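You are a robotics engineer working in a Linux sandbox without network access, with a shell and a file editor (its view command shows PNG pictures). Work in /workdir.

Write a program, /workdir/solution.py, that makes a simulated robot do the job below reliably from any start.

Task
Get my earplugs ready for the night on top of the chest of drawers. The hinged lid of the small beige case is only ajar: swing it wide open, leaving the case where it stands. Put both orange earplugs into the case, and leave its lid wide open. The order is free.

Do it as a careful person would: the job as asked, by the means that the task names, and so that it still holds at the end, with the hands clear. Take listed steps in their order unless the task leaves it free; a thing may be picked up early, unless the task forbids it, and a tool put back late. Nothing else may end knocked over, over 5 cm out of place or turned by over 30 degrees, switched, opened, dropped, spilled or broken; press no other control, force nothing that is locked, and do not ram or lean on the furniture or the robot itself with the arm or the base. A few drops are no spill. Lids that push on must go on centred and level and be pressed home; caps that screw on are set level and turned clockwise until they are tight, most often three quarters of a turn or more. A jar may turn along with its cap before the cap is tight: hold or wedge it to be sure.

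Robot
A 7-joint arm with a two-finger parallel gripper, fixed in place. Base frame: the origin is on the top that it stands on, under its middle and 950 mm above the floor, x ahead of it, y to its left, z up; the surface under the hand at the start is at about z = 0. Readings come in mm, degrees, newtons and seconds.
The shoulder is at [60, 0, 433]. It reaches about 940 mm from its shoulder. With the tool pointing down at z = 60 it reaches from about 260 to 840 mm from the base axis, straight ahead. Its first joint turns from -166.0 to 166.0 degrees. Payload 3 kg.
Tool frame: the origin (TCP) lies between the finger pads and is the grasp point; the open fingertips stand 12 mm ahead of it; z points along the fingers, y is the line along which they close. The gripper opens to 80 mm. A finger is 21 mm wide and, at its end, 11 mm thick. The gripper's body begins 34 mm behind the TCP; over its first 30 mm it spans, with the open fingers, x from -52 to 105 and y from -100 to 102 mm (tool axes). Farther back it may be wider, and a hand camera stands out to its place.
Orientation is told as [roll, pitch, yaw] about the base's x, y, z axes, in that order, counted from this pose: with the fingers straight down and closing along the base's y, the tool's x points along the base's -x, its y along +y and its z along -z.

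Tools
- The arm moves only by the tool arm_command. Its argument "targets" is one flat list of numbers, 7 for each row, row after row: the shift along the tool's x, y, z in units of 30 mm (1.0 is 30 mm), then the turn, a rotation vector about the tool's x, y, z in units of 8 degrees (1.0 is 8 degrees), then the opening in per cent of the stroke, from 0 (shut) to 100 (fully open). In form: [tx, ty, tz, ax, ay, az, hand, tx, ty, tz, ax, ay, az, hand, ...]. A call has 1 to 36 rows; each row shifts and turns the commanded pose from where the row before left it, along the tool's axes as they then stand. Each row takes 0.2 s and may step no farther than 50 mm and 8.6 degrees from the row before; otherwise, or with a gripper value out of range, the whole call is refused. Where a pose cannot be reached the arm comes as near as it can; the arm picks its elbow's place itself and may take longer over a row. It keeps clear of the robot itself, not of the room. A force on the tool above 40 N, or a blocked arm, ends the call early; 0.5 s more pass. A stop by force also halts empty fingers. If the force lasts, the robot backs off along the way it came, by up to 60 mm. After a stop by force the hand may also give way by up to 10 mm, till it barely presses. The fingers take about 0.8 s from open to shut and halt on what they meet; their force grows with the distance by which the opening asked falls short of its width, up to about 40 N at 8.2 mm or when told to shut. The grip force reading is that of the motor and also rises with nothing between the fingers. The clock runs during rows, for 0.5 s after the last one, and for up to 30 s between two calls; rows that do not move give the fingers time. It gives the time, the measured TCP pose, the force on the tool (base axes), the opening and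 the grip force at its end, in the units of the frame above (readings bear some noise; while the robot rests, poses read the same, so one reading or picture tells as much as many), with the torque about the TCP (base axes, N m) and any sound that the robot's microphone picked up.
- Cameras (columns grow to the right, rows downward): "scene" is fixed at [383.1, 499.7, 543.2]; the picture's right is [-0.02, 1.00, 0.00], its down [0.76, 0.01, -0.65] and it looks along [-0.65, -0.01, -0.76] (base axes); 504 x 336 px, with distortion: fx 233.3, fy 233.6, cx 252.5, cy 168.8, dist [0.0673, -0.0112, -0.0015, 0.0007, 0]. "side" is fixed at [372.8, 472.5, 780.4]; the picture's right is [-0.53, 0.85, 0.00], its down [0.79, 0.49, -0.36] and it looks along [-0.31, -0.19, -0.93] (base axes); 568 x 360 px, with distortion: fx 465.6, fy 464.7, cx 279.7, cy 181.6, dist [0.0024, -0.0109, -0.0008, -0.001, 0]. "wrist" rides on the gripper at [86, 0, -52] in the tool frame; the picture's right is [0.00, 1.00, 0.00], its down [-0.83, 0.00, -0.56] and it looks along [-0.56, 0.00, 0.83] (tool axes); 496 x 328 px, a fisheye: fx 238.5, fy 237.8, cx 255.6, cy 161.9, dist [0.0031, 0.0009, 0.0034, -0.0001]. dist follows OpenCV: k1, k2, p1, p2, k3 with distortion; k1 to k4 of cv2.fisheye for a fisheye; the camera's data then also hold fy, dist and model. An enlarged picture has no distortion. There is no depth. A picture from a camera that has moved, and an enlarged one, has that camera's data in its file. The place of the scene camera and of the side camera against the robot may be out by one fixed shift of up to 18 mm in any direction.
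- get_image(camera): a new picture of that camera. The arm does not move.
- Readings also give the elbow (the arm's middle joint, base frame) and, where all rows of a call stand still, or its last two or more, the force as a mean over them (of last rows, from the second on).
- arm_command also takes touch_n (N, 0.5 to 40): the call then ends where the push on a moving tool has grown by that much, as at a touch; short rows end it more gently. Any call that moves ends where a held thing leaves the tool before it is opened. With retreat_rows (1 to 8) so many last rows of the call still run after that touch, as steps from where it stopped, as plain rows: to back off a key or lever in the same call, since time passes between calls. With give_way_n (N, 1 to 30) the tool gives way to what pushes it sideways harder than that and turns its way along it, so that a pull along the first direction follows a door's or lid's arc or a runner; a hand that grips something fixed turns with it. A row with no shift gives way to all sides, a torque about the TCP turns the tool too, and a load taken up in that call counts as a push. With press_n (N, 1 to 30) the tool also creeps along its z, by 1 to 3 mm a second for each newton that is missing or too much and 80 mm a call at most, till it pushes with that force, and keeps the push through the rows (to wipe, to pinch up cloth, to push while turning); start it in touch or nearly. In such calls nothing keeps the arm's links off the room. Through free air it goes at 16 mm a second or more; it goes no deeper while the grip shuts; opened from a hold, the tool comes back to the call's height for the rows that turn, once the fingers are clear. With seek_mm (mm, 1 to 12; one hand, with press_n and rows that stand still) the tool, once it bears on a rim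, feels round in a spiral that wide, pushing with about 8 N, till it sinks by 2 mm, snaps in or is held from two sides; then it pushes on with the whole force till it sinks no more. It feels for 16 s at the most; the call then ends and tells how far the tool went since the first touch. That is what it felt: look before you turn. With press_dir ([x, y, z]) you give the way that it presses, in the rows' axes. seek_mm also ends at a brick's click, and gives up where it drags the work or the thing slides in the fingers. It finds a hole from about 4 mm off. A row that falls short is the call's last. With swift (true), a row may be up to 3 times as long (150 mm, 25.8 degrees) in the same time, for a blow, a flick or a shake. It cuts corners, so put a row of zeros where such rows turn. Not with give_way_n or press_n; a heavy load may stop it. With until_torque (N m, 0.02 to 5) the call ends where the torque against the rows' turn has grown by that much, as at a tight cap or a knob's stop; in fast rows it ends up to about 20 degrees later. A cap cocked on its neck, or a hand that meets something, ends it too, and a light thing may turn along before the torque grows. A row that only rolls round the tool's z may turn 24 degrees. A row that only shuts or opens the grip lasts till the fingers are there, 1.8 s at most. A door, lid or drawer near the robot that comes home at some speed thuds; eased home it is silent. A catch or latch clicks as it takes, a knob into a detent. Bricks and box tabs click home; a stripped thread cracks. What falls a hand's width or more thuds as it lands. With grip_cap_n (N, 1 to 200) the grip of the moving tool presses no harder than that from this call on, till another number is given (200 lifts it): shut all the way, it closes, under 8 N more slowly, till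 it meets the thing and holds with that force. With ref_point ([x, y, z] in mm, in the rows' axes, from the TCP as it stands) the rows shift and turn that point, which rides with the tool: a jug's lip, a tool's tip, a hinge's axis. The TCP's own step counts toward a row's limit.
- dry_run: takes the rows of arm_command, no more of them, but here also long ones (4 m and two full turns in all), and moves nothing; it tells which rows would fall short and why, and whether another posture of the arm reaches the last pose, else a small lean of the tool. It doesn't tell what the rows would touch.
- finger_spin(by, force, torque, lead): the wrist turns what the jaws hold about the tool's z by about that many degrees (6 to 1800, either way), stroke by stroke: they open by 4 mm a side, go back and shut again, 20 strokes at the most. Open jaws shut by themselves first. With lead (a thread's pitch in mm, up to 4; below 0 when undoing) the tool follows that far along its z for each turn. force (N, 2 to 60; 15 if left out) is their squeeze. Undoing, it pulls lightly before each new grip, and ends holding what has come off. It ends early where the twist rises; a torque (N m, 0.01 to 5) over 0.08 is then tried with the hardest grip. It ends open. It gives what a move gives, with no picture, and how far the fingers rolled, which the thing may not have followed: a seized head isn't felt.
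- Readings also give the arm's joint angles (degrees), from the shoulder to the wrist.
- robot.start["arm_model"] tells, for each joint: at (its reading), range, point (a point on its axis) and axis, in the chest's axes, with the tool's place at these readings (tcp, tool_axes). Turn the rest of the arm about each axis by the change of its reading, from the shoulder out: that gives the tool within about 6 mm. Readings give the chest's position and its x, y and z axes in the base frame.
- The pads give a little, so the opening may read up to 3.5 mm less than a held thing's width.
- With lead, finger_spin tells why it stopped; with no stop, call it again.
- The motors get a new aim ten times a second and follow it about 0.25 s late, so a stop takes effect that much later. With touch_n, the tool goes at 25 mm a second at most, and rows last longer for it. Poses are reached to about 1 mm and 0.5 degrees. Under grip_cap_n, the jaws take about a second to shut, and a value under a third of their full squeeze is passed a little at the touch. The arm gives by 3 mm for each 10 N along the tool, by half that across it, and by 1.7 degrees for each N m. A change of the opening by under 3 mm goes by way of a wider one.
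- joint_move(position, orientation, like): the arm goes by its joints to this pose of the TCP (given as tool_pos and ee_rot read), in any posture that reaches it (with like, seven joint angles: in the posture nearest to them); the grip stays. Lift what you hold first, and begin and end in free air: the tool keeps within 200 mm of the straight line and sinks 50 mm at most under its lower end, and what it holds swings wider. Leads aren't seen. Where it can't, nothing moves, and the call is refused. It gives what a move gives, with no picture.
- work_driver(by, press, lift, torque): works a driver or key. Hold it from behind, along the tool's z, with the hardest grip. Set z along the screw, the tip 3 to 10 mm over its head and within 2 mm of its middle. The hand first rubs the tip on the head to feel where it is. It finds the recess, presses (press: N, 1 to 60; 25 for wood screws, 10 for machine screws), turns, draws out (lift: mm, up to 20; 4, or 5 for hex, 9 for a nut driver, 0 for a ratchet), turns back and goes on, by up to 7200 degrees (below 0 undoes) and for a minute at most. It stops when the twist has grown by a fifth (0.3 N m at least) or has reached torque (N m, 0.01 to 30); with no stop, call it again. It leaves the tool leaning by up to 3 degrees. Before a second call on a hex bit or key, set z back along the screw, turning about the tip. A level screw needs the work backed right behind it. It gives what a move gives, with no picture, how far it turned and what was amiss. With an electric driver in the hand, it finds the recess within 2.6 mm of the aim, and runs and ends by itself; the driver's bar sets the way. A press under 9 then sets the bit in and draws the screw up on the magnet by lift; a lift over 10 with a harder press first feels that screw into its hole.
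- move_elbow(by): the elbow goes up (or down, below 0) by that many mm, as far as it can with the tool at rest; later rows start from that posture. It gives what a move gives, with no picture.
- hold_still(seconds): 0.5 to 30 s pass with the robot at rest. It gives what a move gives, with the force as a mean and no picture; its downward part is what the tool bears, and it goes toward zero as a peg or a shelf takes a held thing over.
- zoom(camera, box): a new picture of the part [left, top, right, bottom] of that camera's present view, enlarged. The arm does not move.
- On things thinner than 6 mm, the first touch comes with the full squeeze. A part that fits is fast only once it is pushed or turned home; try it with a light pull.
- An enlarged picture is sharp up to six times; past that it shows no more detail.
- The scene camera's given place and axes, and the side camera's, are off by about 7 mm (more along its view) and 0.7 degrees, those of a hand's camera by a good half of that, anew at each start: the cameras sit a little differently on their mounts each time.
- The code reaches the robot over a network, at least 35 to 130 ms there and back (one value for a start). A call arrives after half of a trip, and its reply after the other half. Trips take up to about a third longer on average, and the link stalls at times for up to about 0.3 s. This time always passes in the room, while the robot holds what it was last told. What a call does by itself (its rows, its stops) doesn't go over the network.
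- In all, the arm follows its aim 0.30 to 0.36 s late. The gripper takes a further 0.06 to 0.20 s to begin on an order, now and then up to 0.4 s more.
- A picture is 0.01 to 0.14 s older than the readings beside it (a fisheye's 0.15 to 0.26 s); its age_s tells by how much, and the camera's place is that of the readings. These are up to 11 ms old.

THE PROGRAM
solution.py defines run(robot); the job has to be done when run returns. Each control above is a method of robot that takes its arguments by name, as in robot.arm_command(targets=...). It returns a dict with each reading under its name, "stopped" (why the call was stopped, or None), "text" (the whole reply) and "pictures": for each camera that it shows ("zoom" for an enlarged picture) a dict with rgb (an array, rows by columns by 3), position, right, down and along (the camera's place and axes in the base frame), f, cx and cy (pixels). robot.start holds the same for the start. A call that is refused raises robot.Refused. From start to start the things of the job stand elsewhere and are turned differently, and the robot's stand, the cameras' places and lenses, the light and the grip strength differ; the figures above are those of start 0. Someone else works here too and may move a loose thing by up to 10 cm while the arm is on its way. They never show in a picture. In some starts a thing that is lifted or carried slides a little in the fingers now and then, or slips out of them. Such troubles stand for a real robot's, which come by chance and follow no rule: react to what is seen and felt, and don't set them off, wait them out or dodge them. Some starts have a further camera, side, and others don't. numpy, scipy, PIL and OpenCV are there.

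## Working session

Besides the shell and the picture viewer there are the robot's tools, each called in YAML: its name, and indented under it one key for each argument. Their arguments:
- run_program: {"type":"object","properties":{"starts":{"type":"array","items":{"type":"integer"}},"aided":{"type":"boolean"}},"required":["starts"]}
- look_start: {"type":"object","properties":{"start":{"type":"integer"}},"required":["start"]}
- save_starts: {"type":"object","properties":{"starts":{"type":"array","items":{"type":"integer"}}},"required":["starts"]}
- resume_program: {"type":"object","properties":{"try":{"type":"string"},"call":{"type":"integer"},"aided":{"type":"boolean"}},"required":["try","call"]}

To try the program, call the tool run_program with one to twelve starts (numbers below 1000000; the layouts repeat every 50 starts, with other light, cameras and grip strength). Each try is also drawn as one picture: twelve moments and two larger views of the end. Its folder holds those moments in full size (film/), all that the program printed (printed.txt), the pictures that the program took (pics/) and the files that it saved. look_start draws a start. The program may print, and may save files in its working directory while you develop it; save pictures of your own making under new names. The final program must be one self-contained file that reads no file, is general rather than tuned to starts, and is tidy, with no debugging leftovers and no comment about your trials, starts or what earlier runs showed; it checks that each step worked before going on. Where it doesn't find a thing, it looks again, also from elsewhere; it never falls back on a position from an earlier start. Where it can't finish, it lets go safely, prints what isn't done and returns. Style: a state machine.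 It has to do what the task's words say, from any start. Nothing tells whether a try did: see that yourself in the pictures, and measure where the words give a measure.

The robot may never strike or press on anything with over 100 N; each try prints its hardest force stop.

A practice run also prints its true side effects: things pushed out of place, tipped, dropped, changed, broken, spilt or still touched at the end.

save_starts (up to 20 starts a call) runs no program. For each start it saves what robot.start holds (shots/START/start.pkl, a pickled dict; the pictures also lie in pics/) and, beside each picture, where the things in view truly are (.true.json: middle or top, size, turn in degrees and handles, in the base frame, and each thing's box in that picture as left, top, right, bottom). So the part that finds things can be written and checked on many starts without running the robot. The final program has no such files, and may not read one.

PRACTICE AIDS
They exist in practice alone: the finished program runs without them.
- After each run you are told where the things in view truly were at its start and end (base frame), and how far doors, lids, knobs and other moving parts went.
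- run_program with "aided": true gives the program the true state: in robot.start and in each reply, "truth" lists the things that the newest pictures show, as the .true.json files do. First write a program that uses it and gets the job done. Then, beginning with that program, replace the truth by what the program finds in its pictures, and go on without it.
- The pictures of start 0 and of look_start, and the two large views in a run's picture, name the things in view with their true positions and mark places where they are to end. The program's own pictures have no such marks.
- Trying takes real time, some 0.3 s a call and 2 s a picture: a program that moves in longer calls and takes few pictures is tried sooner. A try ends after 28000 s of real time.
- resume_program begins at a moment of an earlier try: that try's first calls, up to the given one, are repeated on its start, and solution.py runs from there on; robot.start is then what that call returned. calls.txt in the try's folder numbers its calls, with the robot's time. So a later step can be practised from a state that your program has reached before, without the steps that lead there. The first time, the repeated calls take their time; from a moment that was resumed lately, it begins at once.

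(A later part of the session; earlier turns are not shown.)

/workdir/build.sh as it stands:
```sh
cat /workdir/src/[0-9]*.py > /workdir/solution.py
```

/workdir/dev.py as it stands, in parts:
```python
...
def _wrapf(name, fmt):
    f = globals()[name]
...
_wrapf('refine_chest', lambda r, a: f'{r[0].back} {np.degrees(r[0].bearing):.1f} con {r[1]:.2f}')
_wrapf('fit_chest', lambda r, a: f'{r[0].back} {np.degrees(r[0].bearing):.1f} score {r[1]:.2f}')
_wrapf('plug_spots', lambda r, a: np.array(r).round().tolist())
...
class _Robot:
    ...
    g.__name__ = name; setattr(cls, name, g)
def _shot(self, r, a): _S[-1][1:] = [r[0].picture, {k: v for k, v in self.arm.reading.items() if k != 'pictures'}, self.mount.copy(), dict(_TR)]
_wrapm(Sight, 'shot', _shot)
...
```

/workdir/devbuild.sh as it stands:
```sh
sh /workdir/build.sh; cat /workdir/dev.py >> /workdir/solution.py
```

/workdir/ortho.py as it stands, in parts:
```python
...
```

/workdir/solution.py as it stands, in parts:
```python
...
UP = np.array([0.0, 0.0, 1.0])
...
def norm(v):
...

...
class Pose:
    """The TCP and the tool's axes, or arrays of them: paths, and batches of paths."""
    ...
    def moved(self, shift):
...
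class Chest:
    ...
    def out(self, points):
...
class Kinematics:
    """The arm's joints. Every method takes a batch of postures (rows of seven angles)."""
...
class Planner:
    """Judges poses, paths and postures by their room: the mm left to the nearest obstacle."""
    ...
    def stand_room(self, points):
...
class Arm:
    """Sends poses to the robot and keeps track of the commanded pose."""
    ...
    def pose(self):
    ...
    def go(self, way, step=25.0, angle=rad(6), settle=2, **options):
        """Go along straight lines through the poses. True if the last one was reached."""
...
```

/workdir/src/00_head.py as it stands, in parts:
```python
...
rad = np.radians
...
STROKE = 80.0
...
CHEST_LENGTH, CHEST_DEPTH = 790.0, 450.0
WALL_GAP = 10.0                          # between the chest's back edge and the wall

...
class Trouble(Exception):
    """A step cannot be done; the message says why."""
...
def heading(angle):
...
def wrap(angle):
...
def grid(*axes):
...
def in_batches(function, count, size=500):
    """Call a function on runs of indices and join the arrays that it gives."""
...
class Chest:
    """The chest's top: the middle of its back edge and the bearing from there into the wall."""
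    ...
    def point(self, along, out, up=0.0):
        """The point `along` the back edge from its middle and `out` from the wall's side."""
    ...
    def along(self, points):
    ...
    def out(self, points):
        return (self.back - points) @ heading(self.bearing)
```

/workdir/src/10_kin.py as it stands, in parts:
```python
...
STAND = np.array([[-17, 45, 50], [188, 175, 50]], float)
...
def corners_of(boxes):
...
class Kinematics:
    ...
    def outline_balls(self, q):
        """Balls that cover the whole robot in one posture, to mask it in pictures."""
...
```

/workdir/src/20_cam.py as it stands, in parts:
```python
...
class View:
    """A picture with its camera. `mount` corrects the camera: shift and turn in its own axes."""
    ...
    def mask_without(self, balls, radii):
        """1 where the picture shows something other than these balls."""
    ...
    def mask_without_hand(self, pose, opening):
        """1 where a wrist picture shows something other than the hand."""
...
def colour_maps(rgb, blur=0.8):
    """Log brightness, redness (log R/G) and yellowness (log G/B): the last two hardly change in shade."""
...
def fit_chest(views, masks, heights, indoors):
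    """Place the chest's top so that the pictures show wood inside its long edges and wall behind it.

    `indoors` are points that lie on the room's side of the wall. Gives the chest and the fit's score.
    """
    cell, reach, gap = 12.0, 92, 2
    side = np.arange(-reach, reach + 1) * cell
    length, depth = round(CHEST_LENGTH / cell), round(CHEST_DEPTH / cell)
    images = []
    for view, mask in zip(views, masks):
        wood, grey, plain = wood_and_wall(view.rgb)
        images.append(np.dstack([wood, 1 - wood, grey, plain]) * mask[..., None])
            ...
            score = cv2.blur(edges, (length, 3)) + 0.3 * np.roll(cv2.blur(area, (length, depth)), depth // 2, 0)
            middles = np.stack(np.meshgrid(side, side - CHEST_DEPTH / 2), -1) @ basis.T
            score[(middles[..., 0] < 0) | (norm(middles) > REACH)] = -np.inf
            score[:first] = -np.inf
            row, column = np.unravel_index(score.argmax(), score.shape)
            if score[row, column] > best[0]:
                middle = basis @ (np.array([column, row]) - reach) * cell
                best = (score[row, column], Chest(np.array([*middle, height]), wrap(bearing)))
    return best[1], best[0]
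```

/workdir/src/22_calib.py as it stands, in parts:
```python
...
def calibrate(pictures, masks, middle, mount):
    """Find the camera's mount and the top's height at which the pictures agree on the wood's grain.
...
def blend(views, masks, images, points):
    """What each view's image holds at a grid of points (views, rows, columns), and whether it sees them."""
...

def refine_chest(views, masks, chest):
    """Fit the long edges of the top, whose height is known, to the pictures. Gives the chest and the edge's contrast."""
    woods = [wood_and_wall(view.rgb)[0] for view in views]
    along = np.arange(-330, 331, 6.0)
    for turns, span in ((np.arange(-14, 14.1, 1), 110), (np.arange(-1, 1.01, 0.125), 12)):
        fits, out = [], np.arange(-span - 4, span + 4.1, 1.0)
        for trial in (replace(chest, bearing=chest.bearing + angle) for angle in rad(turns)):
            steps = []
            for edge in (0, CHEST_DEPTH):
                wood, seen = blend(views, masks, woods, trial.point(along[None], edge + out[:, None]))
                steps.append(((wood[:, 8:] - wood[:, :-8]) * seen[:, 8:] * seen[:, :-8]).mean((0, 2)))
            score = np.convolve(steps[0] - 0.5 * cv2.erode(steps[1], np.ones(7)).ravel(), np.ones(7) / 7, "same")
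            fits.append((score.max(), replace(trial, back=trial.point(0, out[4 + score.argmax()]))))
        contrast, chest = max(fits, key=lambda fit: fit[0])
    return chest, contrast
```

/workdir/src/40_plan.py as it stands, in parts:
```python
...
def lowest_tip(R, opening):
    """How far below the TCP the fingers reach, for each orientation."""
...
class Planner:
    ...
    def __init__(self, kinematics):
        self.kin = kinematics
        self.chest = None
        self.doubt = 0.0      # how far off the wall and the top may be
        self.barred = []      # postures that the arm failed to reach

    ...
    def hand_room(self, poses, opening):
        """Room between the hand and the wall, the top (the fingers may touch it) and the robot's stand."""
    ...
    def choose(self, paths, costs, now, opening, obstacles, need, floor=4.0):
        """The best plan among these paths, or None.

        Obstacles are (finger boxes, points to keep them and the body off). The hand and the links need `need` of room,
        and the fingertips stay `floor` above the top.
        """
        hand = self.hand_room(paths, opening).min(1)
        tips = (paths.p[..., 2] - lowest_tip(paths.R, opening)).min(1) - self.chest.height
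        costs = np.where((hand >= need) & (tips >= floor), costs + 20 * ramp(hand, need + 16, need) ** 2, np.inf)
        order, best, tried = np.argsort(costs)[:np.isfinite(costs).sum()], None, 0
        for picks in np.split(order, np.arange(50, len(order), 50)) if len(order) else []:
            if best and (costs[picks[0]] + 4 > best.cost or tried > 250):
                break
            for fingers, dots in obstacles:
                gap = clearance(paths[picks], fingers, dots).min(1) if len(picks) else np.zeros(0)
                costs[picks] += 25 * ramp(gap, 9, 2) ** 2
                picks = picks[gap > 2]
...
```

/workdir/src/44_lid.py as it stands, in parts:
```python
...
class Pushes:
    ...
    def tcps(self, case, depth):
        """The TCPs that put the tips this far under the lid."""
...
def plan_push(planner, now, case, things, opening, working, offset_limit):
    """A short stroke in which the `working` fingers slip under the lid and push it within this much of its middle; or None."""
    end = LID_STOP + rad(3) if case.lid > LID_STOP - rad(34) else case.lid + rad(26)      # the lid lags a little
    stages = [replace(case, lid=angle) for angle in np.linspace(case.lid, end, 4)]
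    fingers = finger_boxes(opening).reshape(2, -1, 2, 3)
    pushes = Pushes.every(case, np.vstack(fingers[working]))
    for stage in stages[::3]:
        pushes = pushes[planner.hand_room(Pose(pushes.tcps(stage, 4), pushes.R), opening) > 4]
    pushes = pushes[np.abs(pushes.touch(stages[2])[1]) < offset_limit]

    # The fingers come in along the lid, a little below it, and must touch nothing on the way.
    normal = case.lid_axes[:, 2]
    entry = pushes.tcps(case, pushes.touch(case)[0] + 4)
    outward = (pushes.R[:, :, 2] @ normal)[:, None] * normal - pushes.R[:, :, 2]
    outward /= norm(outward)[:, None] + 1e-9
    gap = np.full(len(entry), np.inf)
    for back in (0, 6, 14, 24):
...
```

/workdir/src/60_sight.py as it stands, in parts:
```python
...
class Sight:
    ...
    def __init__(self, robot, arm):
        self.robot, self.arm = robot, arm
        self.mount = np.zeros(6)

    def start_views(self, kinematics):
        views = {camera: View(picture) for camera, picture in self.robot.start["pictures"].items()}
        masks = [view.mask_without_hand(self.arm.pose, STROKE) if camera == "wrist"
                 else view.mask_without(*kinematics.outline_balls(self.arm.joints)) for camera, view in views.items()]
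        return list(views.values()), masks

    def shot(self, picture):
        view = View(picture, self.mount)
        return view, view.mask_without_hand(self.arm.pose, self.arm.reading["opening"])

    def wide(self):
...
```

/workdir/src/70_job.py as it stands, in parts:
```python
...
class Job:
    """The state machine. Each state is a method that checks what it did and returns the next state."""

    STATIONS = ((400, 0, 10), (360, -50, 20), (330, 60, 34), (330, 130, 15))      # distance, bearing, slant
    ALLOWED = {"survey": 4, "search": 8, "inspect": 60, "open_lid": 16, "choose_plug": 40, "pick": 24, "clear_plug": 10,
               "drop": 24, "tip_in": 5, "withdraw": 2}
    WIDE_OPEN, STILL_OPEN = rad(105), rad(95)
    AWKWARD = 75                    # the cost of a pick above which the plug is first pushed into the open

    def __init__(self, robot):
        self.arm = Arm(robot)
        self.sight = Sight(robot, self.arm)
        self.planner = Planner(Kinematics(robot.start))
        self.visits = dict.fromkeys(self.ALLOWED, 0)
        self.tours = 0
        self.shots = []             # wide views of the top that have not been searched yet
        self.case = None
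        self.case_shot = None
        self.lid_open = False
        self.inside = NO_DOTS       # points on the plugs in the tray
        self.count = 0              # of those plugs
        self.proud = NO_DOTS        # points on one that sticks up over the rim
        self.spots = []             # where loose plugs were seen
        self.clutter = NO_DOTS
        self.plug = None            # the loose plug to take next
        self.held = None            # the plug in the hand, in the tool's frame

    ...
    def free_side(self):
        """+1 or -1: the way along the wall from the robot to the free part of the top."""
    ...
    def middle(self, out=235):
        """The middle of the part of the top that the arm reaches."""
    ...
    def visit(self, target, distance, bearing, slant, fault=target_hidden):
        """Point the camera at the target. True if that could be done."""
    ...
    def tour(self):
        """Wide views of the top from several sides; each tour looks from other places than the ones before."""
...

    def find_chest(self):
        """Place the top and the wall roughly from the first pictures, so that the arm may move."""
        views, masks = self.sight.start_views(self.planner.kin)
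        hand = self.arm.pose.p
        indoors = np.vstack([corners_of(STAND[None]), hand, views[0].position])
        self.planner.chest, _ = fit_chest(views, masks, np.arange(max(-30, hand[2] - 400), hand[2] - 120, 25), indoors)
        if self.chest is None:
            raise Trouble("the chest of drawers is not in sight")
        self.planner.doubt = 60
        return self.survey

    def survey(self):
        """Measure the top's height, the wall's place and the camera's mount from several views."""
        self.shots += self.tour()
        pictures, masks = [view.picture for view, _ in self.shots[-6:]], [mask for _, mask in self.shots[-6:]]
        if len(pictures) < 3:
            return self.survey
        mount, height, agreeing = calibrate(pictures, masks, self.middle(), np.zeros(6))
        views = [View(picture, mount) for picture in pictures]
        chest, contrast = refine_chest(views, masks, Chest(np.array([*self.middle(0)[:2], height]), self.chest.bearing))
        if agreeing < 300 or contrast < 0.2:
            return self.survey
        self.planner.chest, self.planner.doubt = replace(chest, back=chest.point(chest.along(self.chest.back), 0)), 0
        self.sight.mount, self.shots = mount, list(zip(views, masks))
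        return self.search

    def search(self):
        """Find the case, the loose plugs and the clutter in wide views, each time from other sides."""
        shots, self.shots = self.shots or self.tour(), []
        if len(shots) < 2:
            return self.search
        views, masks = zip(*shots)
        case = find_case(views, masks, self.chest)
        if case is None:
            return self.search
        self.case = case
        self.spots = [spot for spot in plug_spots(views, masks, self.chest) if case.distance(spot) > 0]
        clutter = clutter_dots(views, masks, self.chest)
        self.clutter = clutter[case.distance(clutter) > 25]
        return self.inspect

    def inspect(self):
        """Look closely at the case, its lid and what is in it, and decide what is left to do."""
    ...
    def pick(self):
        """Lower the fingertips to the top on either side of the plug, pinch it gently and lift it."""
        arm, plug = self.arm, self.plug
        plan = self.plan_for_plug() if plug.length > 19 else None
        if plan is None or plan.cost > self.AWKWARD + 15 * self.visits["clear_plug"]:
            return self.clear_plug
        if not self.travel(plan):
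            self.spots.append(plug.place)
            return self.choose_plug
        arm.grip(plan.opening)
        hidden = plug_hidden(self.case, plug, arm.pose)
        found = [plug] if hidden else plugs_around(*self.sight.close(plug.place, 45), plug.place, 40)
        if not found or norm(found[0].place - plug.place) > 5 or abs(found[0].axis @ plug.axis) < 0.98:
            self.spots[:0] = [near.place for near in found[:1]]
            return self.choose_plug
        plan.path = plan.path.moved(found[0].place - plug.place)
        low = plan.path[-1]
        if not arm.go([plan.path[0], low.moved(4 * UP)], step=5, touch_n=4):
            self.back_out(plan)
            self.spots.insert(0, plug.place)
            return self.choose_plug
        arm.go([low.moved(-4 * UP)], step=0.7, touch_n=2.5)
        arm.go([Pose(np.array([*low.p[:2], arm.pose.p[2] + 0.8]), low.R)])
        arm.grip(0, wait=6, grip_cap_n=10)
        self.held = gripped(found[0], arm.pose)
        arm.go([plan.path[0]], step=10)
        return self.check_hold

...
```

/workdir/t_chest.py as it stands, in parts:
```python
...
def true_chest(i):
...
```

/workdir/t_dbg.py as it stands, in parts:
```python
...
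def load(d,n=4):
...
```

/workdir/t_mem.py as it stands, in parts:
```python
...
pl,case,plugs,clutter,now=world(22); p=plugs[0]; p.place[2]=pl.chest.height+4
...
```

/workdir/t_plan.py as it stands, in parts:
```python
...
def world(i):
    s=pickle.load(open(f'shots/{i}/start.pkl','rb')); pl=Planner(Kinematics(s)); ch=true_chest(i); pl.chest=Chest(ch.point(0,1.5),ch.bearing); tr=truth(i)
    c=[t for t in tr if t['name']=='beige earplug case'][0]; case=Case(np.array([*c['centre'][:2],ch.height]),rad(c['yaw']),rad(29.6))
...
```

View /workdir/v/a.png

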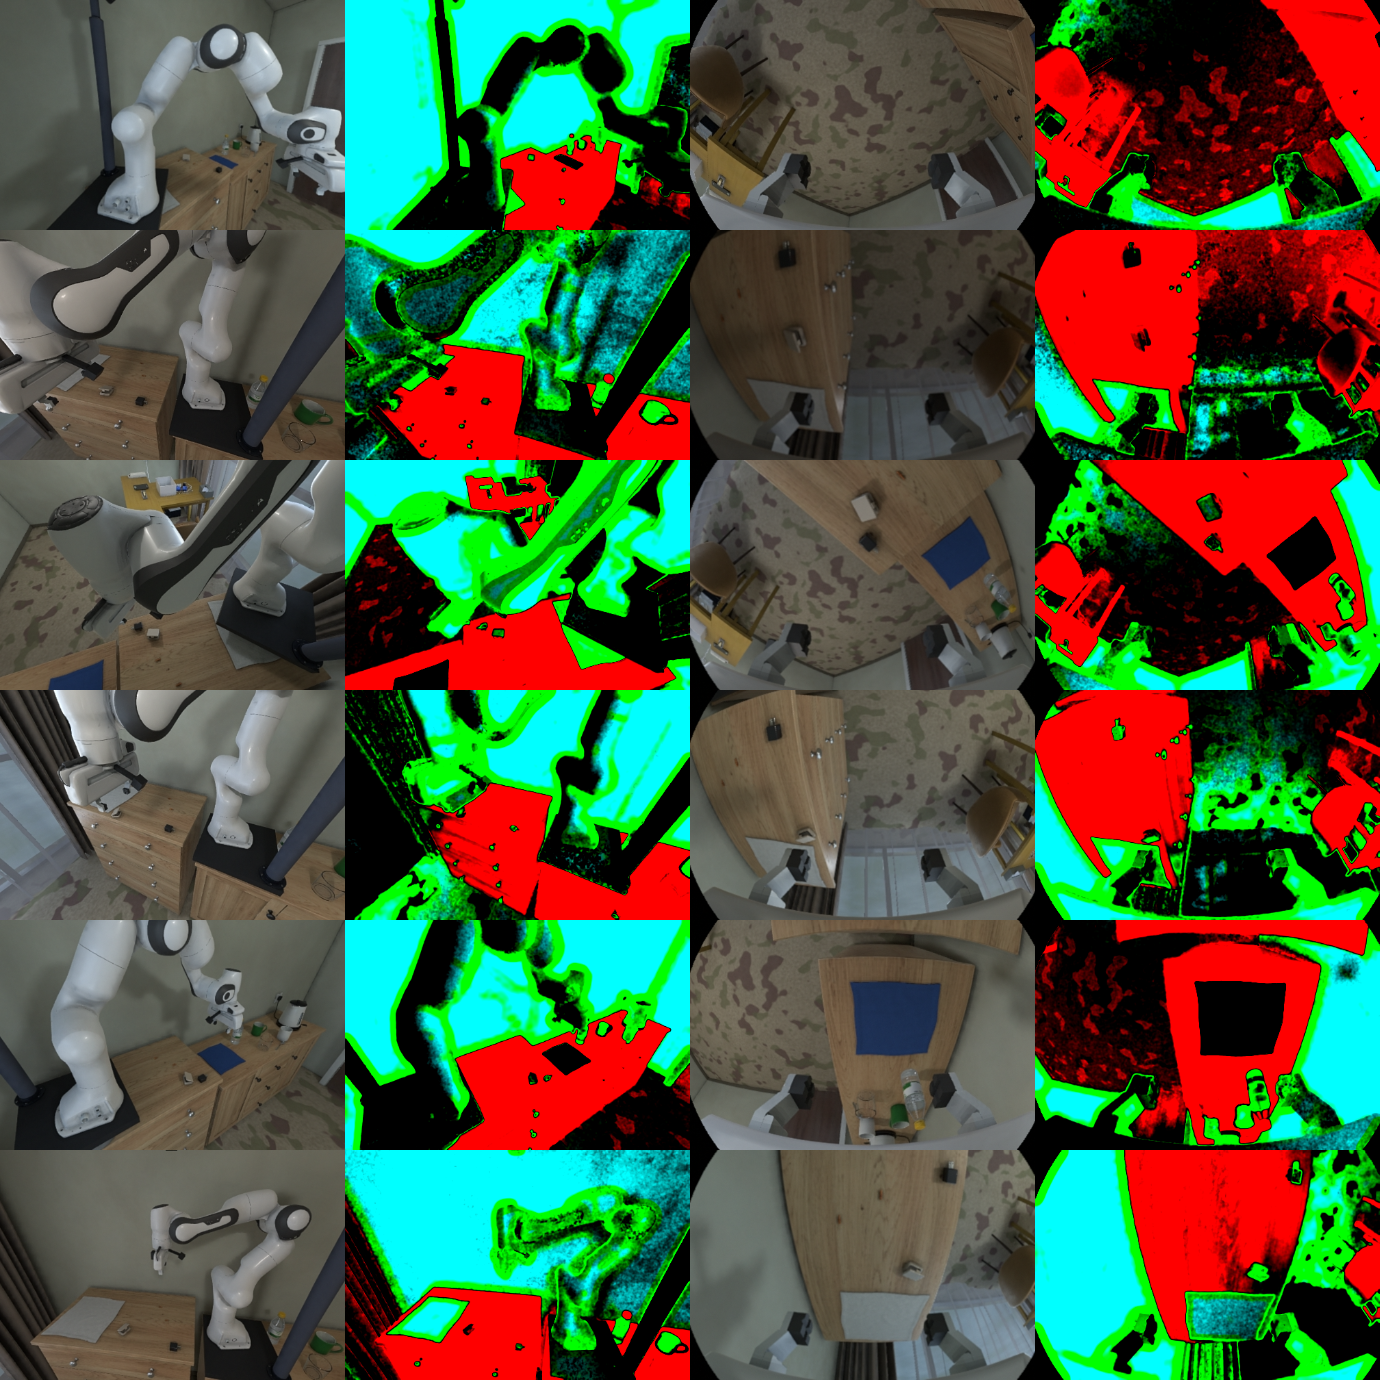

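```bash
cd /workdir; cat > t_x.py <<'E'
import pickle,sys
from solution import *
from t_chest import true_chest
np.set_printoptions(precision=0,suppress=True,linewidth=190)
A=[]
for i in range(50):
    s=pickle.load(open(f'shots/{i}/start.pkl','rb')); T=true_chest(i); p=np.array(s['tool_pos']); K=Kinematics(s); pl=Planner(K)
    s2=pickle.load(open(f'shots/{i+200}/start.pkl','rb'))
    A.append([T.out(p),p[2]-T.height,T.height,norm(p[:2]),s['joint angles'][6],np.abs(s['ee_rot']).max(),pl.stand_room(p[None])[0],norm(p-s2['tool_pos']),min(norm(np.array(s['pictures'][c]['position'])-p) for c in('scene','side')), T.out(K.points[0])])
A=np.array(A)
for n,a in zip('out above top r q7 rot stand same cam baseout'.split(),A.T): print(n,np.sort(a)[[0,1,2,5,25,-6,-3,-2,-1]])
print(np.degrees(K.low),np.degrees(K.high))
E
python t_x.py; cat exp_head.py
```

```text
out [ 88.  89.  99. 110. 243. 541. 676. 684. 833.]
above [189. 190. 200. 229. 279. 328. 336. 337. 338.]
top [  0.   0.   0.   0.   0. 150. 150. 150. 150.]
r [336. 336. 336. 336. 493. 560. 692. 693. 695.]
q7 [-61. -58. -58. -21.  27.  74.  82.  83.  85.]
rot [0. 0. 0. 0. 0. 0. 0. 0. 0.]
stand [171. 195. 195. 205. 348. 409. 507. 533. 549.]
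same [  0.   0.  82.  97. 262. 490. 562. 598. 723.]
cam [287. 300. 316. 351. 578. 724. 794. 844. 863.]
baseout [242. 242. 242. 242. 384. 385. 385. 385. 385.]
[-164.  -99. -164.    6. -164.  -33. -209.] [164.  99. 164. 174. 164. 179. 119.]
np.set_printoptions(precision=1,suppress=True,linewidth=200)
def tcase(o):
    tr=o['truth']; c=[t for t in tr if t['name']=='beige earplug case'][0]; l=[t for t in tr if t['name']=='earplug case lid'][0]
    return Case(np.array([*c['centre'][:2],c['foot_top_z'][0]],float),rad(c['yaw']),rad(l['now'])),c['tilt']
class X:
    def __init__(s,robot,chest):
        s.arm=Arm(robot); s.pl=Planner(Kinematics(robot.start)); s.pl.chest=chest; s.robot=robot
    def to(s,pose,op):
        arm,pl=s.arm,s.pl
        plan=pl.choose(stack([pose])[None],np.zeros(1),arm.joints,op,(),need=2)
        for g in pl.route(arm.joints,plan.posture,arm.opening,tcase(arm.reading)[0]):
            a=arm.joints; n=int(np.ceil(np.abs(g-a).max()/rad(70)+1e-6))
            for q in np.linspace(a,g,n+1)[1:]: arm.swing(pl.kin.tool_poses(q[None])[0],q)
        arm.grip(op)
    def push(s,name,R,op,tip,pts,step=3):
        """R in the case frame, tip in the tool frame, pts in the case frame"""
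        c0=tcase(s.arm.reading)[0]; R=c0.axes@R
        P=[Pose(c0.place+c0.axes@np.array(p,float)-R@tip,R) for p in pts]
        top=P[0].moved((c0.place[2]+85-P[0].p[2])*UP)
        s.to(top,op); s.arm.go([P[0]],step=10); out=[]
        for p in P[1:]:
            s.arm.go([p],step=step,settle=0); c,t=tcase(s.arm.reading); d=c0.to_tray(c.place)
            out.append(f'{np.degrees(c.lid):.0f}({d[0]:.0f},{d[1]:.0f},{np.degrees(wrap(c.yaw-c0.yaw)):.0f}'+(f',T{t})' if t else ')'))
        print(name,f'{np.degrees(c0.lid):.0f}:',' '.join(out))
        back=(P[-2].p-P[-1].p); back*=6/norm(back)
        s.arm.go([P[-1].moved(back),P[-1].moved(back+(c0.place[2]+85-P[-1].p[2])*UP)],step=10)
    def lid(s): return np.degrees(tcase(s.arm.reading)[0].lid)
    def shut_to(s,deg):
        th=rad(np.linspace(s.lid()+12,deg,7))
        s.push('shut',tool_axes(np.pi/2),0,np.array([10.5,0,12]),[on_lid(t,0,36,6.5) for t in th])
def on_lid(th,x,r,n): return [x,21-r*np.cos(th)+n*np.sin(th),15+r*np.sin(th)+n*np.cos(th)]
def describe(plan,case):
    R=case.axes.T@plan.path.R[0]; z=R[:,2]; lean=np.arccos(min(1,-z[2])); t=np.arctan2(-z[1],-z[0]); R0=tool_axes(t,lean,t); roll=np.arctan2(R0[:,1]@R[:,0],R0[:,0]@R[:,0])
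    return f'cost {plan.cost:.0f} op {plan.opening:.0f} lean {np.degrees(lean):.0f} from {np.degrees(wrap(t+np.pi/2)):.0f} roll {np.degrees(roll):.0f} tip {case.to_tray(plan.path.p[2]+12*plan.path.R[2][:,2]).round()}'
def stroke(x,plan):
    arm,pl=x.arm,x.pl; c0=tcase(arm.reading)[0]
    for g in pl.route(arm.joints,plan.posture,arm.opening,c0):
        a=arm.joints; n=int(np.ceil(np.abs(g-a).max()/rad(70)+1e-6))
        for q in np.linspace(a,g,n+1)[1:]: arm.swing(pl.kin.tool_poses(q[None])[0],q)
    arm.grip(plan.opening); out=[]
    arm.go([plan.path[1]],step=8)
    for k in range(2,len(plan.path)):
        ok=arm.go([plan.path[k]],step=3 if k<len(plan.path)-1 else 10,settle=0); c,t=tcase(arm.reading); d=c0.to_tray(c.place)
        out.append(f'{np.degrees(c.lid):.0f}({d[0]:.0f},{d[1]:.0f},{np.degrees(wrap(c.yaw-c0.yaw)):.0f}'+(f',T{t})' if t else ')')+('!' if arm.reading['stopped'] else ''))
    print(describe(plan,c0)); print(' '.join(out))
def find_true_chest(robot):
    c=tcase(robot.start)[0]
    return min(CHESTS,key=lambda k:norm(np.array(k[0])-c.place))[1]
CHESTS=[([187.0, 393.0, 0.0],Chest(np.array([-25.8, 453.1, 0.0]),2.3562)),([141.0, 372.0, 0.0],Chest(np.array([-60.8, 417.1, 0.0]),2.3562)),([384.0, -477.0, 150.0],Chest(np.array([253.9, -591.8, 150.0]),-2.3562)),([286.0, 265.0, 0.0],Chest(np.array([252.0, 288.5, 0.0]),1.5708)),([252.0, 507.0, 0.0],Chest(np.array([-25.8, 453.1, 0.0]),2.3562)),([260.0, -175.0, 150.0],Chest(np.array([253.9, -591.8, 150.0]),-2.3562)),([266.0, 392.0, 0.0],Chest(np.array([-25.8, 453.1, 0.0]),2.3562)),([597.0, 156.0, 150.0],Chest(np.array([598.0, -238.5, 150.0]),-1.5708)),([615.0, 75.0, 150.0],Chest(np.array([598.0, -238.5, 150.0]),-1.5708)),([202.0, 385.0, 0.0],Chest(np.array([-60.8, 417.1, 0.0]),2.3562)),([381.0, 131.0, 150.0],Chest(np.array([598.0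, -238.5, 150.0]),-1.5708)),([371.0, 470.0, 0.0],Chest(np.array([-25.8, 453.1, 0.0]),2.3562)),([484.0, 145.0, 150.0],Chest(np.array([598.0, -238.5, 150.0]),-1.5708)),([563.0, 176.0, 150.0],Chest(np.array([598.0, -238.5, 150.0]),-1.5708)),([504.0, 133.0, 150.0],Chest(np.array([598.0, -238.5, 150.0]),-1.5708)),([64.0, 338.0, 0.0],Chest(np.array([-25.8, 453.1, 0.0]),2.3562)),([296.0, 327.0, 0.0],Chest(np.array([-25.8, 453.1, 0.0]),2.3562)),([367.0, 415.0, 0.0],Chest(np.array([-25.8, 453.1, 0.0]),2.3562)),([383.0, 379.0, 0.0],Chest(np.array([-25.8, 453.1, 0.0]),2.3562)),([97.0, 513.0, 0.0],Chest(np.array([-60.8, 417.1, 0.0]),2.3562)),([206.0, 370.0, 0.0],Chest(np.array([-60.8, 417.1, 0.0]),2.3562)),([371.0, -479.0, 150.0],Chest(np.array([253.9, -591.8, 150.0]),-2.3562)),([303.0, -311.0, 150.0],Chest(np.array([253.9, -591.8, 150.0]),-2.3562)),([477.0, -64.0, 0.0],Chest(np.array([453.1, 25.8, 0.0]),0.7854)),([246.0, 368.0, 0.0],Chest(np.array([-25.8, 453.1, 0.0]),2.3562)),([514.0, -358.0, 150.0],Chest(np.array([253.9, -591.8, 150.0]),-2.3562)),([125.0, 349.0, 0.0],Chest(np.array([-25.8, 453.1, 0.0]),2.3562)),([423.0, -457.0, 150.0],Chest(np.array([253.9, -591.8, 150.0]),-2.3562)),([311.0, -400.0, 150.0],Chest(np.array([253.9, -591.8, 150.0]),-2.3562)),([426.0, 325.0, 0.0],Chest(np.array([-25.8, 453.1, 0.0]),2.3562)),([467.0, 59.0, 150.0],Chest(np.array([598.0, -238.5, 150.0]),-1.5708)),([405.0, -476.0, 150.0],Chest(np.array([253.9, -591.8, 150.0]),-2.3562)),([344.0, 216.0, 0.0],Chest(np.array([-60.8, 417.1, 0.0]),2.3562)),([618.0, 176.0, 150.0],Chest(np.array([598.0, -238.5, 150.0]),-1.5708)),([601.0, 89.0, 150.0],Chest(np.array([598.0, -238.5, 150.0]),-1.5708)),([112.0, 371.0, 0.0],Chest(np.array([-60.8, 417.1, 0.0]),2.3562)),([577.0, 107.0, 150.0],Chest(np.array([598.0, -238.5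, 150.0]),-1.5708)),([246.0, 345.0, 0.0],Chest(np.array([-25.8, 453.1, 0.0]),2.3562)),([163.0, 377.0, 0.0],Chest(np.array([-25.8, 453.1, 0.0]),2.3562)),([540.0, -330.0, 150.0],Chest(np.array([253.9, -591.8, 150.0]),-2.3562)),([316.0, 221.0, 0.0],Chest(np.array([-25.8, 453.1, 0.0]),2.3562)),([439.0, -25.0, 0.0],Chest(np.array([202.0, 338.5, 0.0]),1.5708)),([50.0, 351.0, 0.0],Chest(np.array([9.2, 417.1, 0.0]),2.3562)),([569.0, 100.0, 150.0],Chest(np.array([598.0, -238.5, 150.0]),-1.5708)),([263.0, 516.0, 0.0],Chest(np.array([-25.8, 453.1, 0.0]),2.3562)),([295.0, 473.0, 0.0],Chest(np.array([-60.8, 417.1, 0.0]),2.3562)),([249.0, 440.0, 0.0],Chest(np.array([-25.8, 453.1, 0.0]),2.3562)),([580.0, -133.0, 150.0],Chest(np.array([598.0, -238.5, 150.0]),-1.5708)),([95.0, 514.0, 0.0],Chest(np.array([-60.8, 417.1, 0.0]),2.3562)),([389.0, 420.0, 0.0],Chest(np.array([-25.8, 453.1, 0.0]),2.3562))]
def goto(x,plan):
    arm,pl=x.arm,x.pl; c0=tcase(arm.reading)[0]
    r=pl.route(arm.joints,plan.posture,arm.opening,c0)
    if r is None: print('no route'); r=[plan.posture]; arm.go([arm.aim.moved(60*UP)])
    for g in r:
        a=arm.joints; n=int(np.ceil(np.abs(g-a).max()/rad(70)+1e-6))
        for q in np.linspace(a,g,n+1)[1:]: arm.swing(pl.kin.tool_poses(q[None])[0],q)
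    arm.grip(plan.opening)
def rep(x,c0):
    c,t=tcase(x.arm.reading); d=c0.to_tray(c.place)
    return f'{np.degrees(c.lid):.0f}({d[0]:.0f},{d[1]:.0f},{np.degrees(wrap(c.yaw-c0.yaw)):.0f}'+(f',T{t})' if t else ')')+('!' if x.arm.reading['stopped'] else '')
def scoop(x,plan,step=6):
    arm=x.arm; c0=tcase(arm.reading)[0]; goto(x,plan); W=[plan.path[k] for k in range(len(plan.path))]; out=[]
    arm.go(W[1:3],step=5); out.append(rep(x,c0))
    for a,b in ((3,6),(6,9),(9,12)): arm.go(W[a:b],step=step,settle=0); out.append(rep(x,c0))
    arm.go(W[12:],step=10); out.append(rep(x,c0))
    print(describe(plan,c0),plan.info[0][[0,4,8]],' '.join(out))
def pinch(x,plan,cap=3):
    arm=x.arm; c0=tcase(arm.reading)[0]; goto(x,plan); W=[plan.path[k] for k in range(len(plan.path))]; out=[]
    arm.go(W[1:3],step=5,touch_n=4); out.append(rep(x,c0))
    w=arm.grip(0,wait=6,grip_cap_n=cap); out.append(f'w{w} f{arm.reading["finger_force"]} '+rep(x,c0))
    for a,b in ((3,7),(7,11)): arm.go(W[a:b],step=5,angle=rad(4),settle=0); out.append(rep(x,c0)+f'F{norm(np.array(arm.reading["force"])):.0f}')
    arm.grip(plan.opening,wait=3); out.append(rep(x,c0))
    arm.go(W[11:],step=10); out.append(rep(x,c0))
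    print('pinch',f'{plan.cost:.0f}',' '.join(out))
```

```bash
cd /workdir; python - <<'E'
import re
def sub(f,a,b):
    s=open(f).read(); assert s.count(a)==1,(f,a,s.count(a)); open(f,'w').write(s.replace(a,b))
sub('src/40_plan.py',"""        hand = self.hand_room(paths, opening).min(1)
        tips = (paths.p[..., 2] - lowest_tip(paths.R, opening)).min(1) - self.chest.height
""","""        def rooms(k):
            tips = paths.p[k, :, 2] - lowest_tip(paths.R[k], opening) - self.chest.height
            return self.hand_room(paths[k], opening).min(1), tips.min(1)

        hand, tips = in_batches(rooms, len(paths))
""")
sub('src/00_head.py',"""WALL_GAP = 10.0 ""","""WOOD_TINT = np.array([0.15, 0.27])       # the top's redness and yellowness under white light
WALL_GAP = 10.0 """)
sub('src/22_calib.py',"""def refine_chest(""","""def white_balance(views, masks, points):
    \"\"\"Factors for red, green and blue that give the wood at these points its true tint.\"\"\"
    tints, seen = blend(views, masks, [np.dstack(colour_maps(view.rgb)[1:]) for view in views], points)
    red, yellow = WOOD_TINT - np.median(tints[seen], 0)
    return np.exp([red, 0, -yellow])


def balanced(picture, gains):
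    return {**picture, "rgb": (picture["rgb"] * gains).astype(np.float32)}


def refine_chest(""")
sub('src/60_sight.py',"""        self.mount = np.zeros(6)
""","""        self.mount, self.gains = np.zeros(6), np.ones(3)
""")
sub('src/60_sight.py',"""        view = View(picture, self.mount)
        return""","""        view = View(balanced(picture, self.gains), self.mount)
        return""")
sub('src/60_sight.py',"""    def start_views(self, kinematics):
        views = {camera: View(picture) for camera, picture in self.robot.start["pictures"].items()}
        masks = [view.mask_without_hand(self.arm.pose, STROKE) if camera == "wrist"
                 else view.mask_without(*kinematics.outline_balls(self.arm.joints)) for camera, view in views.items()]
        return list(views.values()), masks
""","""    def first_shots(self, kinematics):
        \"\"\"The pictures that all the cameras took at the start.\"\"\"
        pictures, robot = dict(self.robot.start["pictures"]), kinematics.outline_balls(self.arm.joints)
        return [self.shot(pictures.pop("wrist"))] + [(view, view.mask_without(*robot)) for view in map(View, pictures.values())]
""")
sub('src/00_head.py',"""        return (self.back - points) @ heading(self.bearing)
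""","""        return (self.back - points) @ heading(self.bearing)

    def agrees_with(self, other):
        return (abs(self.out(other.back)) < 40 and abs(self.height - other.height) < 40
                and abs(wrap(self.bearing - other.bearing)) < rad(7))
""")
s=open('src/70_job.py').read()
a=s.index('    def find_chest(self):'); b=s.index('    def search(self):')
s=s[:a]+'''    def find_chest(self):
        """Place the top and the wall roughly, looking again from far off the wall till two fits agree."""
        start = np.array(self.arm.robot.start["tool_pos"])
        indoors = np.vstack([corners_of(STAND[None]), start, self.glimpses[1][0].position])
        chest = fit_chest(*zip(*self.glimpses), np.arange(max(-30, start[2] - 400), start[2] - 120, 25), indoors)
        if chest is None:
            raise Trouble("the chest of drawers is not in sight")
        before, self.planner.chest = self.chest, chest
        if before and chest.agrees_with(before):
            return self.survey
        twist = 20 * (self.visits["find_chest"] - 1)
        if self.visit(self.middle(380), 430, chest.bearing + self.free_side() * rad(twist - 80), rad(15)):
            self.glimpses.append(self.sight.wide())
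        return self.find_chest

    def survey(self):
        """Measure the top's height, the wall's place and the camera's mount and colour cast from several views."""
        shots = self.tour()
        if len(shots) < 3:
            return self.survey
        views, masks = zip(*shots)
        gains = white_balance(views, masks, self.middle() + grid(*[np.arange(-100, 101, 5)] * 2, [0])[None])
        pictures = [balanced(view.picture, gains) for view in views]
        mount, height, agreeing = calibrate(pictures, masks, self.middle(), np.zeros(6))
        views = [View(picture, mount) for picture in pictures]
        chest, contrast = refine_chest(views, masks, Chest(np.array([*self.middle(0)[:2], height]), self.chest.bearing))
        if agreeing < 300 or contrast < 0.2:
            self.glimpses += list(zip(views, masks))[:2]
            return self.find_chest
        self.planner.chest, self.planner.doubt = replace(chest, back=chest.point(chest.along(self.chest.back), 0)), 0
        self.sight.mount, self.sight.gains, self.shots = mount, gains, list(zip(views, masks))
        return self.search

'''+s[b:]
open('src/70_job.py','w').write(s)
sub('src/70_job.py','''ALLOWED = {"survey": 4,''','''ALLOWED = {"find_chest": 9, "survey": 5,''')
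sub('src/70_job.py','''        self.tours = 0
''','''        self.glimpses = self.sight.first_shots(self.planner.kin)      # views that place the chest roughly
        self.tours = 0
''')
sub('src/40_plan.py',"self.doubt = 0.0      #","self.doubt = 60.0     #")
sub('src/20_cam.py',"Gives the chest and the fit's score.","Gives the chest, or None.")
sub('src/20_cam.py',"    return best[1], best[0]","    return best[1]")
sub('dev.py',"""f'{r[0].back} {np.degrees(r[0].bearing):.1f} score {r[1]:.2f}')""","""f'{r.back} {np.degrees(r.bearing):.1f}')
_wrapf('white_balance', lambda r, a: np.log(r) * 100)""")
sub('dev.py',"def _shot(self, r, a): _S[-1][1:] =","def _shot(self, r, a): (_S or [[]])[-1][1:] =")
sub('t_plan.py',"pl.chest=Chest(","pl.doubt=0; pl.chest=Chest(")
E
sh build.sh; python t_mem.py 2>&1 | head -8; cat runs/031_start9028/calls.txt | sed -n 92,100p
```

```text
lid 38 MB 1.9
push 255 MB 11.6
pick 15 MB 0.4
drop 45 MB 1.6
clear 66 MB 1.1
view 3 MB 0.2
calib 67 MB 6.6
refine 12 MB 2.9
92 213.3 s joint_move
93 214.8 s arm_command
94 215.9 s hold_still
95 216.0 s zoom
96 219.5 s arm_command
97 221.8 s arm_command
98 223.0 s arm_command
99 226.5 s arm_command
100 228.8 s arm_command
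```

```bash
cd /workdir; python - <<'E'
def sub(f,a,b):
    s=open(f).read(); assert s.count(a)==1,(f,a,s.count(a)); open(f,'w').write(s.replace(a,b))
sub('src/44_lid.py',"""        pushes = pushes[planner.hand_room(Pose(pushes.tcps(stage, 4), pushes.R), opening) > 4]
""","""        poses = Pose(pushes.tcps(stage, 4), pushes.R)
        pushes = pushes[in_batches(lambda k: [planner.hand_room(poses[k], opening) > 4], len(poses))[0]]
""")
E
sh build.sh; cat > body.py <<'E'

def run(robot):
    arm=Arm(robot); arm.opening=26; p0=arm.pose; print(p0.p, robot.start['joint angles'])
    for k in range(10):
        step,tn=[(0.7,2.5),(0.7,2.5),(0.7,2.5),(0.7,1.5),(0.4,2.5)][k%5]
        arm.go([p0.moved(-8*UP)],step=step,touch_n=tn); r=arm.reading
        print(step,tn,r['stopped'],r['tool_pos'],r['force'])
        arm.go([p0])
E
cat body.py >> solution.py; grep -h 'STOP' runs/030_start*/log.txt runs/031_start*/log.txt | cut -c1-230 | sed 's/.*stopped in//' | awk '{print}' | head -30
```

```text
 row 9: the force on the tool changed by as much as was asked; the commanded pose now lies on the row's line, as far along as the tool got [161.8, 445.6, 12.0] [0.6, -0.2, -0.1]
 row 9: the force on the tool changed by as much as was asked; the commanded pose now lies on the row's line, as far along as the tool got [275.5, 417.4, 12.2] [0.1, -0.1, -0.2]
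 row 8: the force on the tool changed by as much as was asked; the commanded pose now lies on the row's line, as far along as the tool got [254.1, -254.4, 162.0] [0.2, -0.9, -0.3]
 row 8: the force on the tool changed by as much as was asked; the commanded pose now lies on the row's line, as far along as the tool got [225.0, -367.1, 162.0] [-0.3, -0.3, 0.8]
 row 8: the force on the tool changed by as much as was asked; the commanded pose now lies on the row's line, as far along as the tool got [429.3, 150.2, 14.1] [-0.2, 0.8, 0.8]
 row 8: the force on the tool changed by as much as was asked; the commanded pose now lies on the row's line, as far along as the tool got [489.8, 49.6, 14.3] [-0.2, 0.5, 1.7]
 row 9: the force on the tool changed by as much as was asked; the commanded pose now lies on the row's line, as far along as the tool got [357.9, -0.5, 164.5] [-0.3, 0.8, 0.6]
 row 9: the force on the tool changed by as much as was asked; the commanded pose now lies on the row's line, as far along as the tool got [419.1, -99.9, 162.0] [0.5, 0.0, 0.7]
 row 8: the force on the tool changed by as much as was asked; the commanded pose now lies on the row's line, as far along as the tool got [160.9, 444.3, 15.8] [-0.3, -0.1, 0.4]
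 row 9: the force on the tool changed by as much as was asked; the commanded pose now lies on the row's line, as far along as the tool got [274.5, 416.9, 12.1] [-0.8, -1.2, -0.1]
 row 7: the force on the tool changed by as much as was asked; the commanded pose now lies on the row's line, as far along as the tool got [312.8, 452.1, 14.3] [0.6, -0.2, 0.6]
 row 8: the force on the tool changed by as much as was asked; the commanded pose now lies on the row's line, as far along as the tool got [198.4, 480.1, 12.0] [-0.8, 0.1, 1.3]
 row 9: the force on the tool changed by as much as was asked; the commanded pose now lies on the row's line, as far along as the tool got [359.5, 0.9, 164.1] [2.1, 0.1, 0.4]
 row 9: the force on the tool changed by as much as was asked; the commanded pose now lies on the row's line, as far along as the tool got [420.5, -98.5, 162.1] [-0.2, -0.2, 0.7]
 row 7: the force on the tool changed by as much as was asked; the commanded pose now lies on the row's line, as far along as the tool got [418.9, -101.2, 162.3] [0.0, 0.5, 1.1]
 row 6: the force on the tool changed by as much as was asked; the commanded pose now lies on the row's line, as far along as the tool got [358.5, -0.5, 164.2] [0.1, 0.0, 0.2]
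 row 8: the force on the tool changed by as much as was asked; the commanded pose now lies on the row's line, as far along as the tool got [358.4, -0.4, 164.2] [0.5, -0.6, 0.4]
 row 9: the force on the tool changed by as much as was asked; the commanded pose now lies on the row's line, as far along as the tool got [418.7, -100.6, 162.0] [-1.2, -1.0, 1.0]
 row 10: the force on the tool changed by as much as was asked; the commanded pose now lies on the row's line, as far along as the tool got [311.9, 453.1, 12.1] [-0.4, 0.2, 0.6]
 row 10: the force on the tool changed by as much as was asked; the commanded pose now lies on the row's line, as far along as the tool got [198.4, 480.5, 12.0] [-0.3, 0.2, -0.1]
 row 7: the force on the tool changed by as much as was asked; the commanded pose now lies on the row's line, as far along as the tool got [311.1, 453.1, 11.9] [-1.2, 0.0, -0.2]
 row 7: the force on the tool changed by as much as was asked; the commanded pose now lies on the row's line, as far along as the tool got [198.7, 480.1, 12.0] [0.4, 0.2, 0.7]
 row 9: the force on the tool changed by as much as was asked; the commanded pose now lies on the row's line, as far along as the tool got [161.7, 446.7, 14.5] [-0.2, 0.5, -0.3]
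 row 8: the force on the tool changed by as much as was asked; the commanded pose now lies on the row's line, as far along as the tool got [274.6, 417.7, 12.1] [0.2, -1.0, 0.4]
 row 8: the force on the tool changed by as much as was asked; the commanded pose now lies on the row's line, as far along as the tool got [359.0, -0.6, 164.0] [0.0, -0.1, 0.5]
 row 8: the force on the tool changed by as much as was asked; the commanded pose now lies on the row's line, as far along as the tool got [418.5, -100.9, 162.2] [0.5, -1.0, -0.2]
 row 8: the force on the tool changed by as much as was asked; the commanded pose now lies on the row's line, as far along as the tool got [310.4, 453.1, 15.6] [-0.4, -0.4, 0.0]
 row 8: the force on the tool changed by as much as was asked; the commanded pose now lies on the row's line, as far along as the tool got [197.0, 480.2, 12.0] [0.4, 0.4, 0.6]
 row 8: the force on the tool changed by as much as was asked; the commanded pose now lies on the row's line, as far along as the tool got [255.2, -254.7, 162.7] [-0.4, -0.6, 0.4]
 row 8: the force on the tool changed by as much as was asked; the commanded pose now lies on the row's line, as far along as the tool got [225.7, -367.4, 161.9] [1.2, -0.8, 0.7]
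```

resume_program:
  try: "031_start9028"
  call: 96

```text
start 9028: the program ran to its end; ended at 255 s after 20 calls; force stops 2, the hardest at 40 N; side effects: none; picture: runs/035_start9028/film.png
truly, at the start (base frame, mm): earplug case lid middle [308.0, -396.0, 178.0], turned to 29.6 degrees (shut 0.0, open 115.0); orange earplug middle [226.0, -368.0, 154.0], turned -135.0 degrees; beige earplug case middle [311.0, -400.0, 158.0], turned 40.0 degrees; orange earplug middle [255.0, -255.0, 154.0], turned -135.0 degrees; black usb charger middle [318.0, -92.0, 163.0], turned -45.0 degrees
truly, at the end (base frame, mm): earplug case lid middle [290.0, -375.0, 183.0], turned to 111.9 degrees (shut 0.0, open 115.0); orange earplug middle [318.0, -398.0, 159.0], turned -12.0 degrees; beige earplug case middle [311.0, -400.0, 158.0], turned 40.0 degrees; orange earplug middle [255.0, -255.0, 154.0], turned -135.0 degrees; black usb charger middle [318.0, -92.0, 163.0], turned -45.0 degrees; microfibre cloth middle [-44.0, 15.0, 3.0]
truly, parts that move: earplug case lid turns from 0 (shut) to 115 (open) degrees: 29.6 at the start, 29.2 to 111.9 on the way, 111.9 at the end
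[ 256.7 -254.9  165.7] [-49.5, 3.7, -2.4, 168.8, 1.8, 7.6, -8.1]
0.7 2.5 stopped in row 8: the force on the tool passed its limit at 40 N (the readings are from after the stop); the commanded pose is now the measured one [256.7, -255.4, 162.1] [-0.6, -0.4, 0.3]
0.7 2.5 stopped in row 7: the force on the tool changed by as much as was asked; the commanded pose now lies on the row's line, as far along as the tool got [256.4, -255.3, 162.1] [1.0, 0.9, 0.1]
0.7 2.5 stopped in row 9: the force on the tool changed by as much as was asked; the commanded pose now lies on the row's line, as far along as the tool got [256.9, -255.2, 162.0] [-0.5, -0.4, 0.7]
0.7 1.5 stopped in row 9: the force on the tool changed by as much as was asked; the commanded pose now lies on the row's line, as far along as the tool got [256.5, -254.9, 162.0] [0.6, 0.2, 0.1]
0.4 2.5 stopped in row 12: the force on the tool changed by as much as was asked; the commanded pose now lies on the row's line, as far along as the tool got [256.3, -254.2, 162.0] [0.2, 0.5, 0.3]
0.7 2.5 stopped in row 8: the force on the tool changed by as much as was asked; the commanded pose now lies on the row's line, as far along as the tool got [257.2, -254.5, 162.0] [-1.2, -0.4, 0.3]
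0.7 2.5 stopped in row 8: the force on the tool passed its limit at 40 N (the readings are from after the stop); the commanded pose is now the measured one [256.7, -255.3, 162.2] [0.5, 0.4, -0.6]
0.7 2.5 stopped in row 8: the force on the tool changed by as much as was asked; the commanded pose now lies on the row's line, as far along as the tool got [256.1, -254.6, 162.1] [-0.4, -0.2, 0.3]
0.7 1.5 stopped in row 7: the force on the tool changed by as much as was asked; the commanded pose now lies on the row's line, as far along as the tool got [258.2, -255.7, 162.1] [0.4, -0.2, 1.1]
0.4 2.5 stopped in row 13: the force on the tool changed by as much as was asked; the commanded pose now lies on the row's line, as far along as the tool got [255.9, -254.2, 162.0] [0.3, -0.4, 0.8]
```

```bash
cd /workdir; sh build.sh; cat > body.py <<'E'

def run(robot):
    arm=Arm(robot); arm.opening=26; p0=arm.pose
    for step,tn in ((0.35,2.0),(0.7,2.5)):
        out=[]
        for k in range(20):
            arm.go([p0.moved(-8*UP)],step=step,touch_n=tn); r=arm.reading
            out.append(('F' if '40 N' in str(r['stopped']) else 't' if r['stopped'] else '-')+'%.1f'%(r['tool_pos'][2]-160))
            arm.go([p0])
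        print(step,' '.join(out))
E
cat body.py >> solution.py
```

```text
(no output)
```

resume_program:
  try: "031_start9028"
  call: 96

```text
start 9028: the program ran to its end; ended at 386 s after 80 calls; force stops 3, the hardest at 40 N; side effects: none; picture: runs/036_start9028/film.png
truly, at the start (base frame, mm): earplug case lid middle [308.0, -396.0, 178.0], turned to 29.6 degrees (shut 0.0, open 115.0); orange earplug middle [226.0, -368.0, 154.0], turned -135.0 degrees; beige earplug case middle [311.0, -400.0, 158.0], turned 40.0 degrees; orange earplug middle [255.0, -255.0, 154.0], turned -135.0 degrees; black usb charger middle [318.0, -92.0, 163.0], turned -45.0 degrees
truly, at the end (base frame, mm): earplug case lid middle [290.0, -375.0, 183.0], turned to 111.9 degrees (shut 0.0, open 115.0); orange earplug middle [318.0, -398.0, 159.0], turned -12.0 degrees; beige earplug case middle [311.0, -400.0, 158.0], turned 40.0 degrees; orange earplug middle [255.0, -255.0, 154.0], turned -135.0 degrees; black usb charger middle [318.0, -92.0, 163.0], turned -45.0 degrees; microfibre cloth middle [-44.0, 15.0, 3.0]
truly, parts that move: earplug case lid turns from 0 (shut) to 115 (open) degrees: 29.6 at the start, 29.6 to 111.9 on the way, 111.9 at the end
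0.35 t2.1 t2.1 t2.0 t2.0 t2.0 F2.0 t2.0 t2.1 t2.1 t2.1 t2.1 t2.2 t2.0 t2.2 t2.1 t2.3 t2.2 t2.2 t2.2 t1.8
0.7 t2.2 t2.1 t2.3 t2.1 t2.3 t2.1 t2.0 t2.2 t2.3 t2.1 t2.2 t2.2 t2.1 F2.0 t2.0 F2.3 t2.3 t2.3 t2.2 t2.0
```

```bash
cd /workdir; python - <<'E'
def sub(f,a,b):
    s=open(f).read(); assert s.count(a)==1,(f,a,s.count(a)); open(f,'w').write(s.replace(a,b))
sub('src/70_job.py',"""        if not arm.go([plan.path[0], low.moved(4 * UP)], step=5, touch_n=4):""","""        if not arm.go([plan.path[0], low.moved(3.5 * UP)], step=5, touch_n=4):""")
sub('src/70_job.py',"""        arm.go([low.moved(-4 * UP)], step=0.7, touch_n=2.5)
        arm.go([Pose(np.array([*low.p[:2], arm.pose.p[2] + 0.8]), low.R)])
""","""        arm.go([low.moved(-4 * UP)], step=0.35, touch_n=2)
        arm.go([low.moved((min(arm.pose.p[2] - low.p[2], 2.5) + 0.8) * UP)])
""")
E
sh devbuild.sh; cat >> solution.py <<'E'
def run(robot):
    r=_Robot(robot); r.start=dict(r.start); r.start['pictures']={k:v for k,v in r.start['pictures'].items() if k!='side'}
    job=Job(r); job.inspect=lambda: None; job.inspect.__name__='x'
    try: job.run()
    except Exception: print(traceback.format_exc()[-900:])
    for l in _L:
        if any(k in l for k in ('fit_chest','calibrate','refine','STOP','TRAVEL','white','REFUS')): print(l.strip()[:110])
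    open('log.txt', 'w').write('\n'.join(_L) + '\n')
    pickle.dump({'shots': _S, 'chest': job.chest and (job.chest.back, job.chest.bearing)}, open('shots.pkl', 'wb'))
E
python - <<'E'
from t_chest import *
for i in (243,212,233,204,241,218,1017): T=true_chest(i); print(i,T.back.round(),np.degrees(T.bearing).round())
E
```

```text
243 [ 538. -142.  150.] -90.0
212 [ 598. -242.  150.] -90.0
233 [ 598. -242.  150.] -90.0
204 [-28. 456.   0.] 135.0
241 [202. 342.   0.] 90.0
218 [-28. 456.   0.] 135.0
1017 [-28. 456.   0.] 135.0
```

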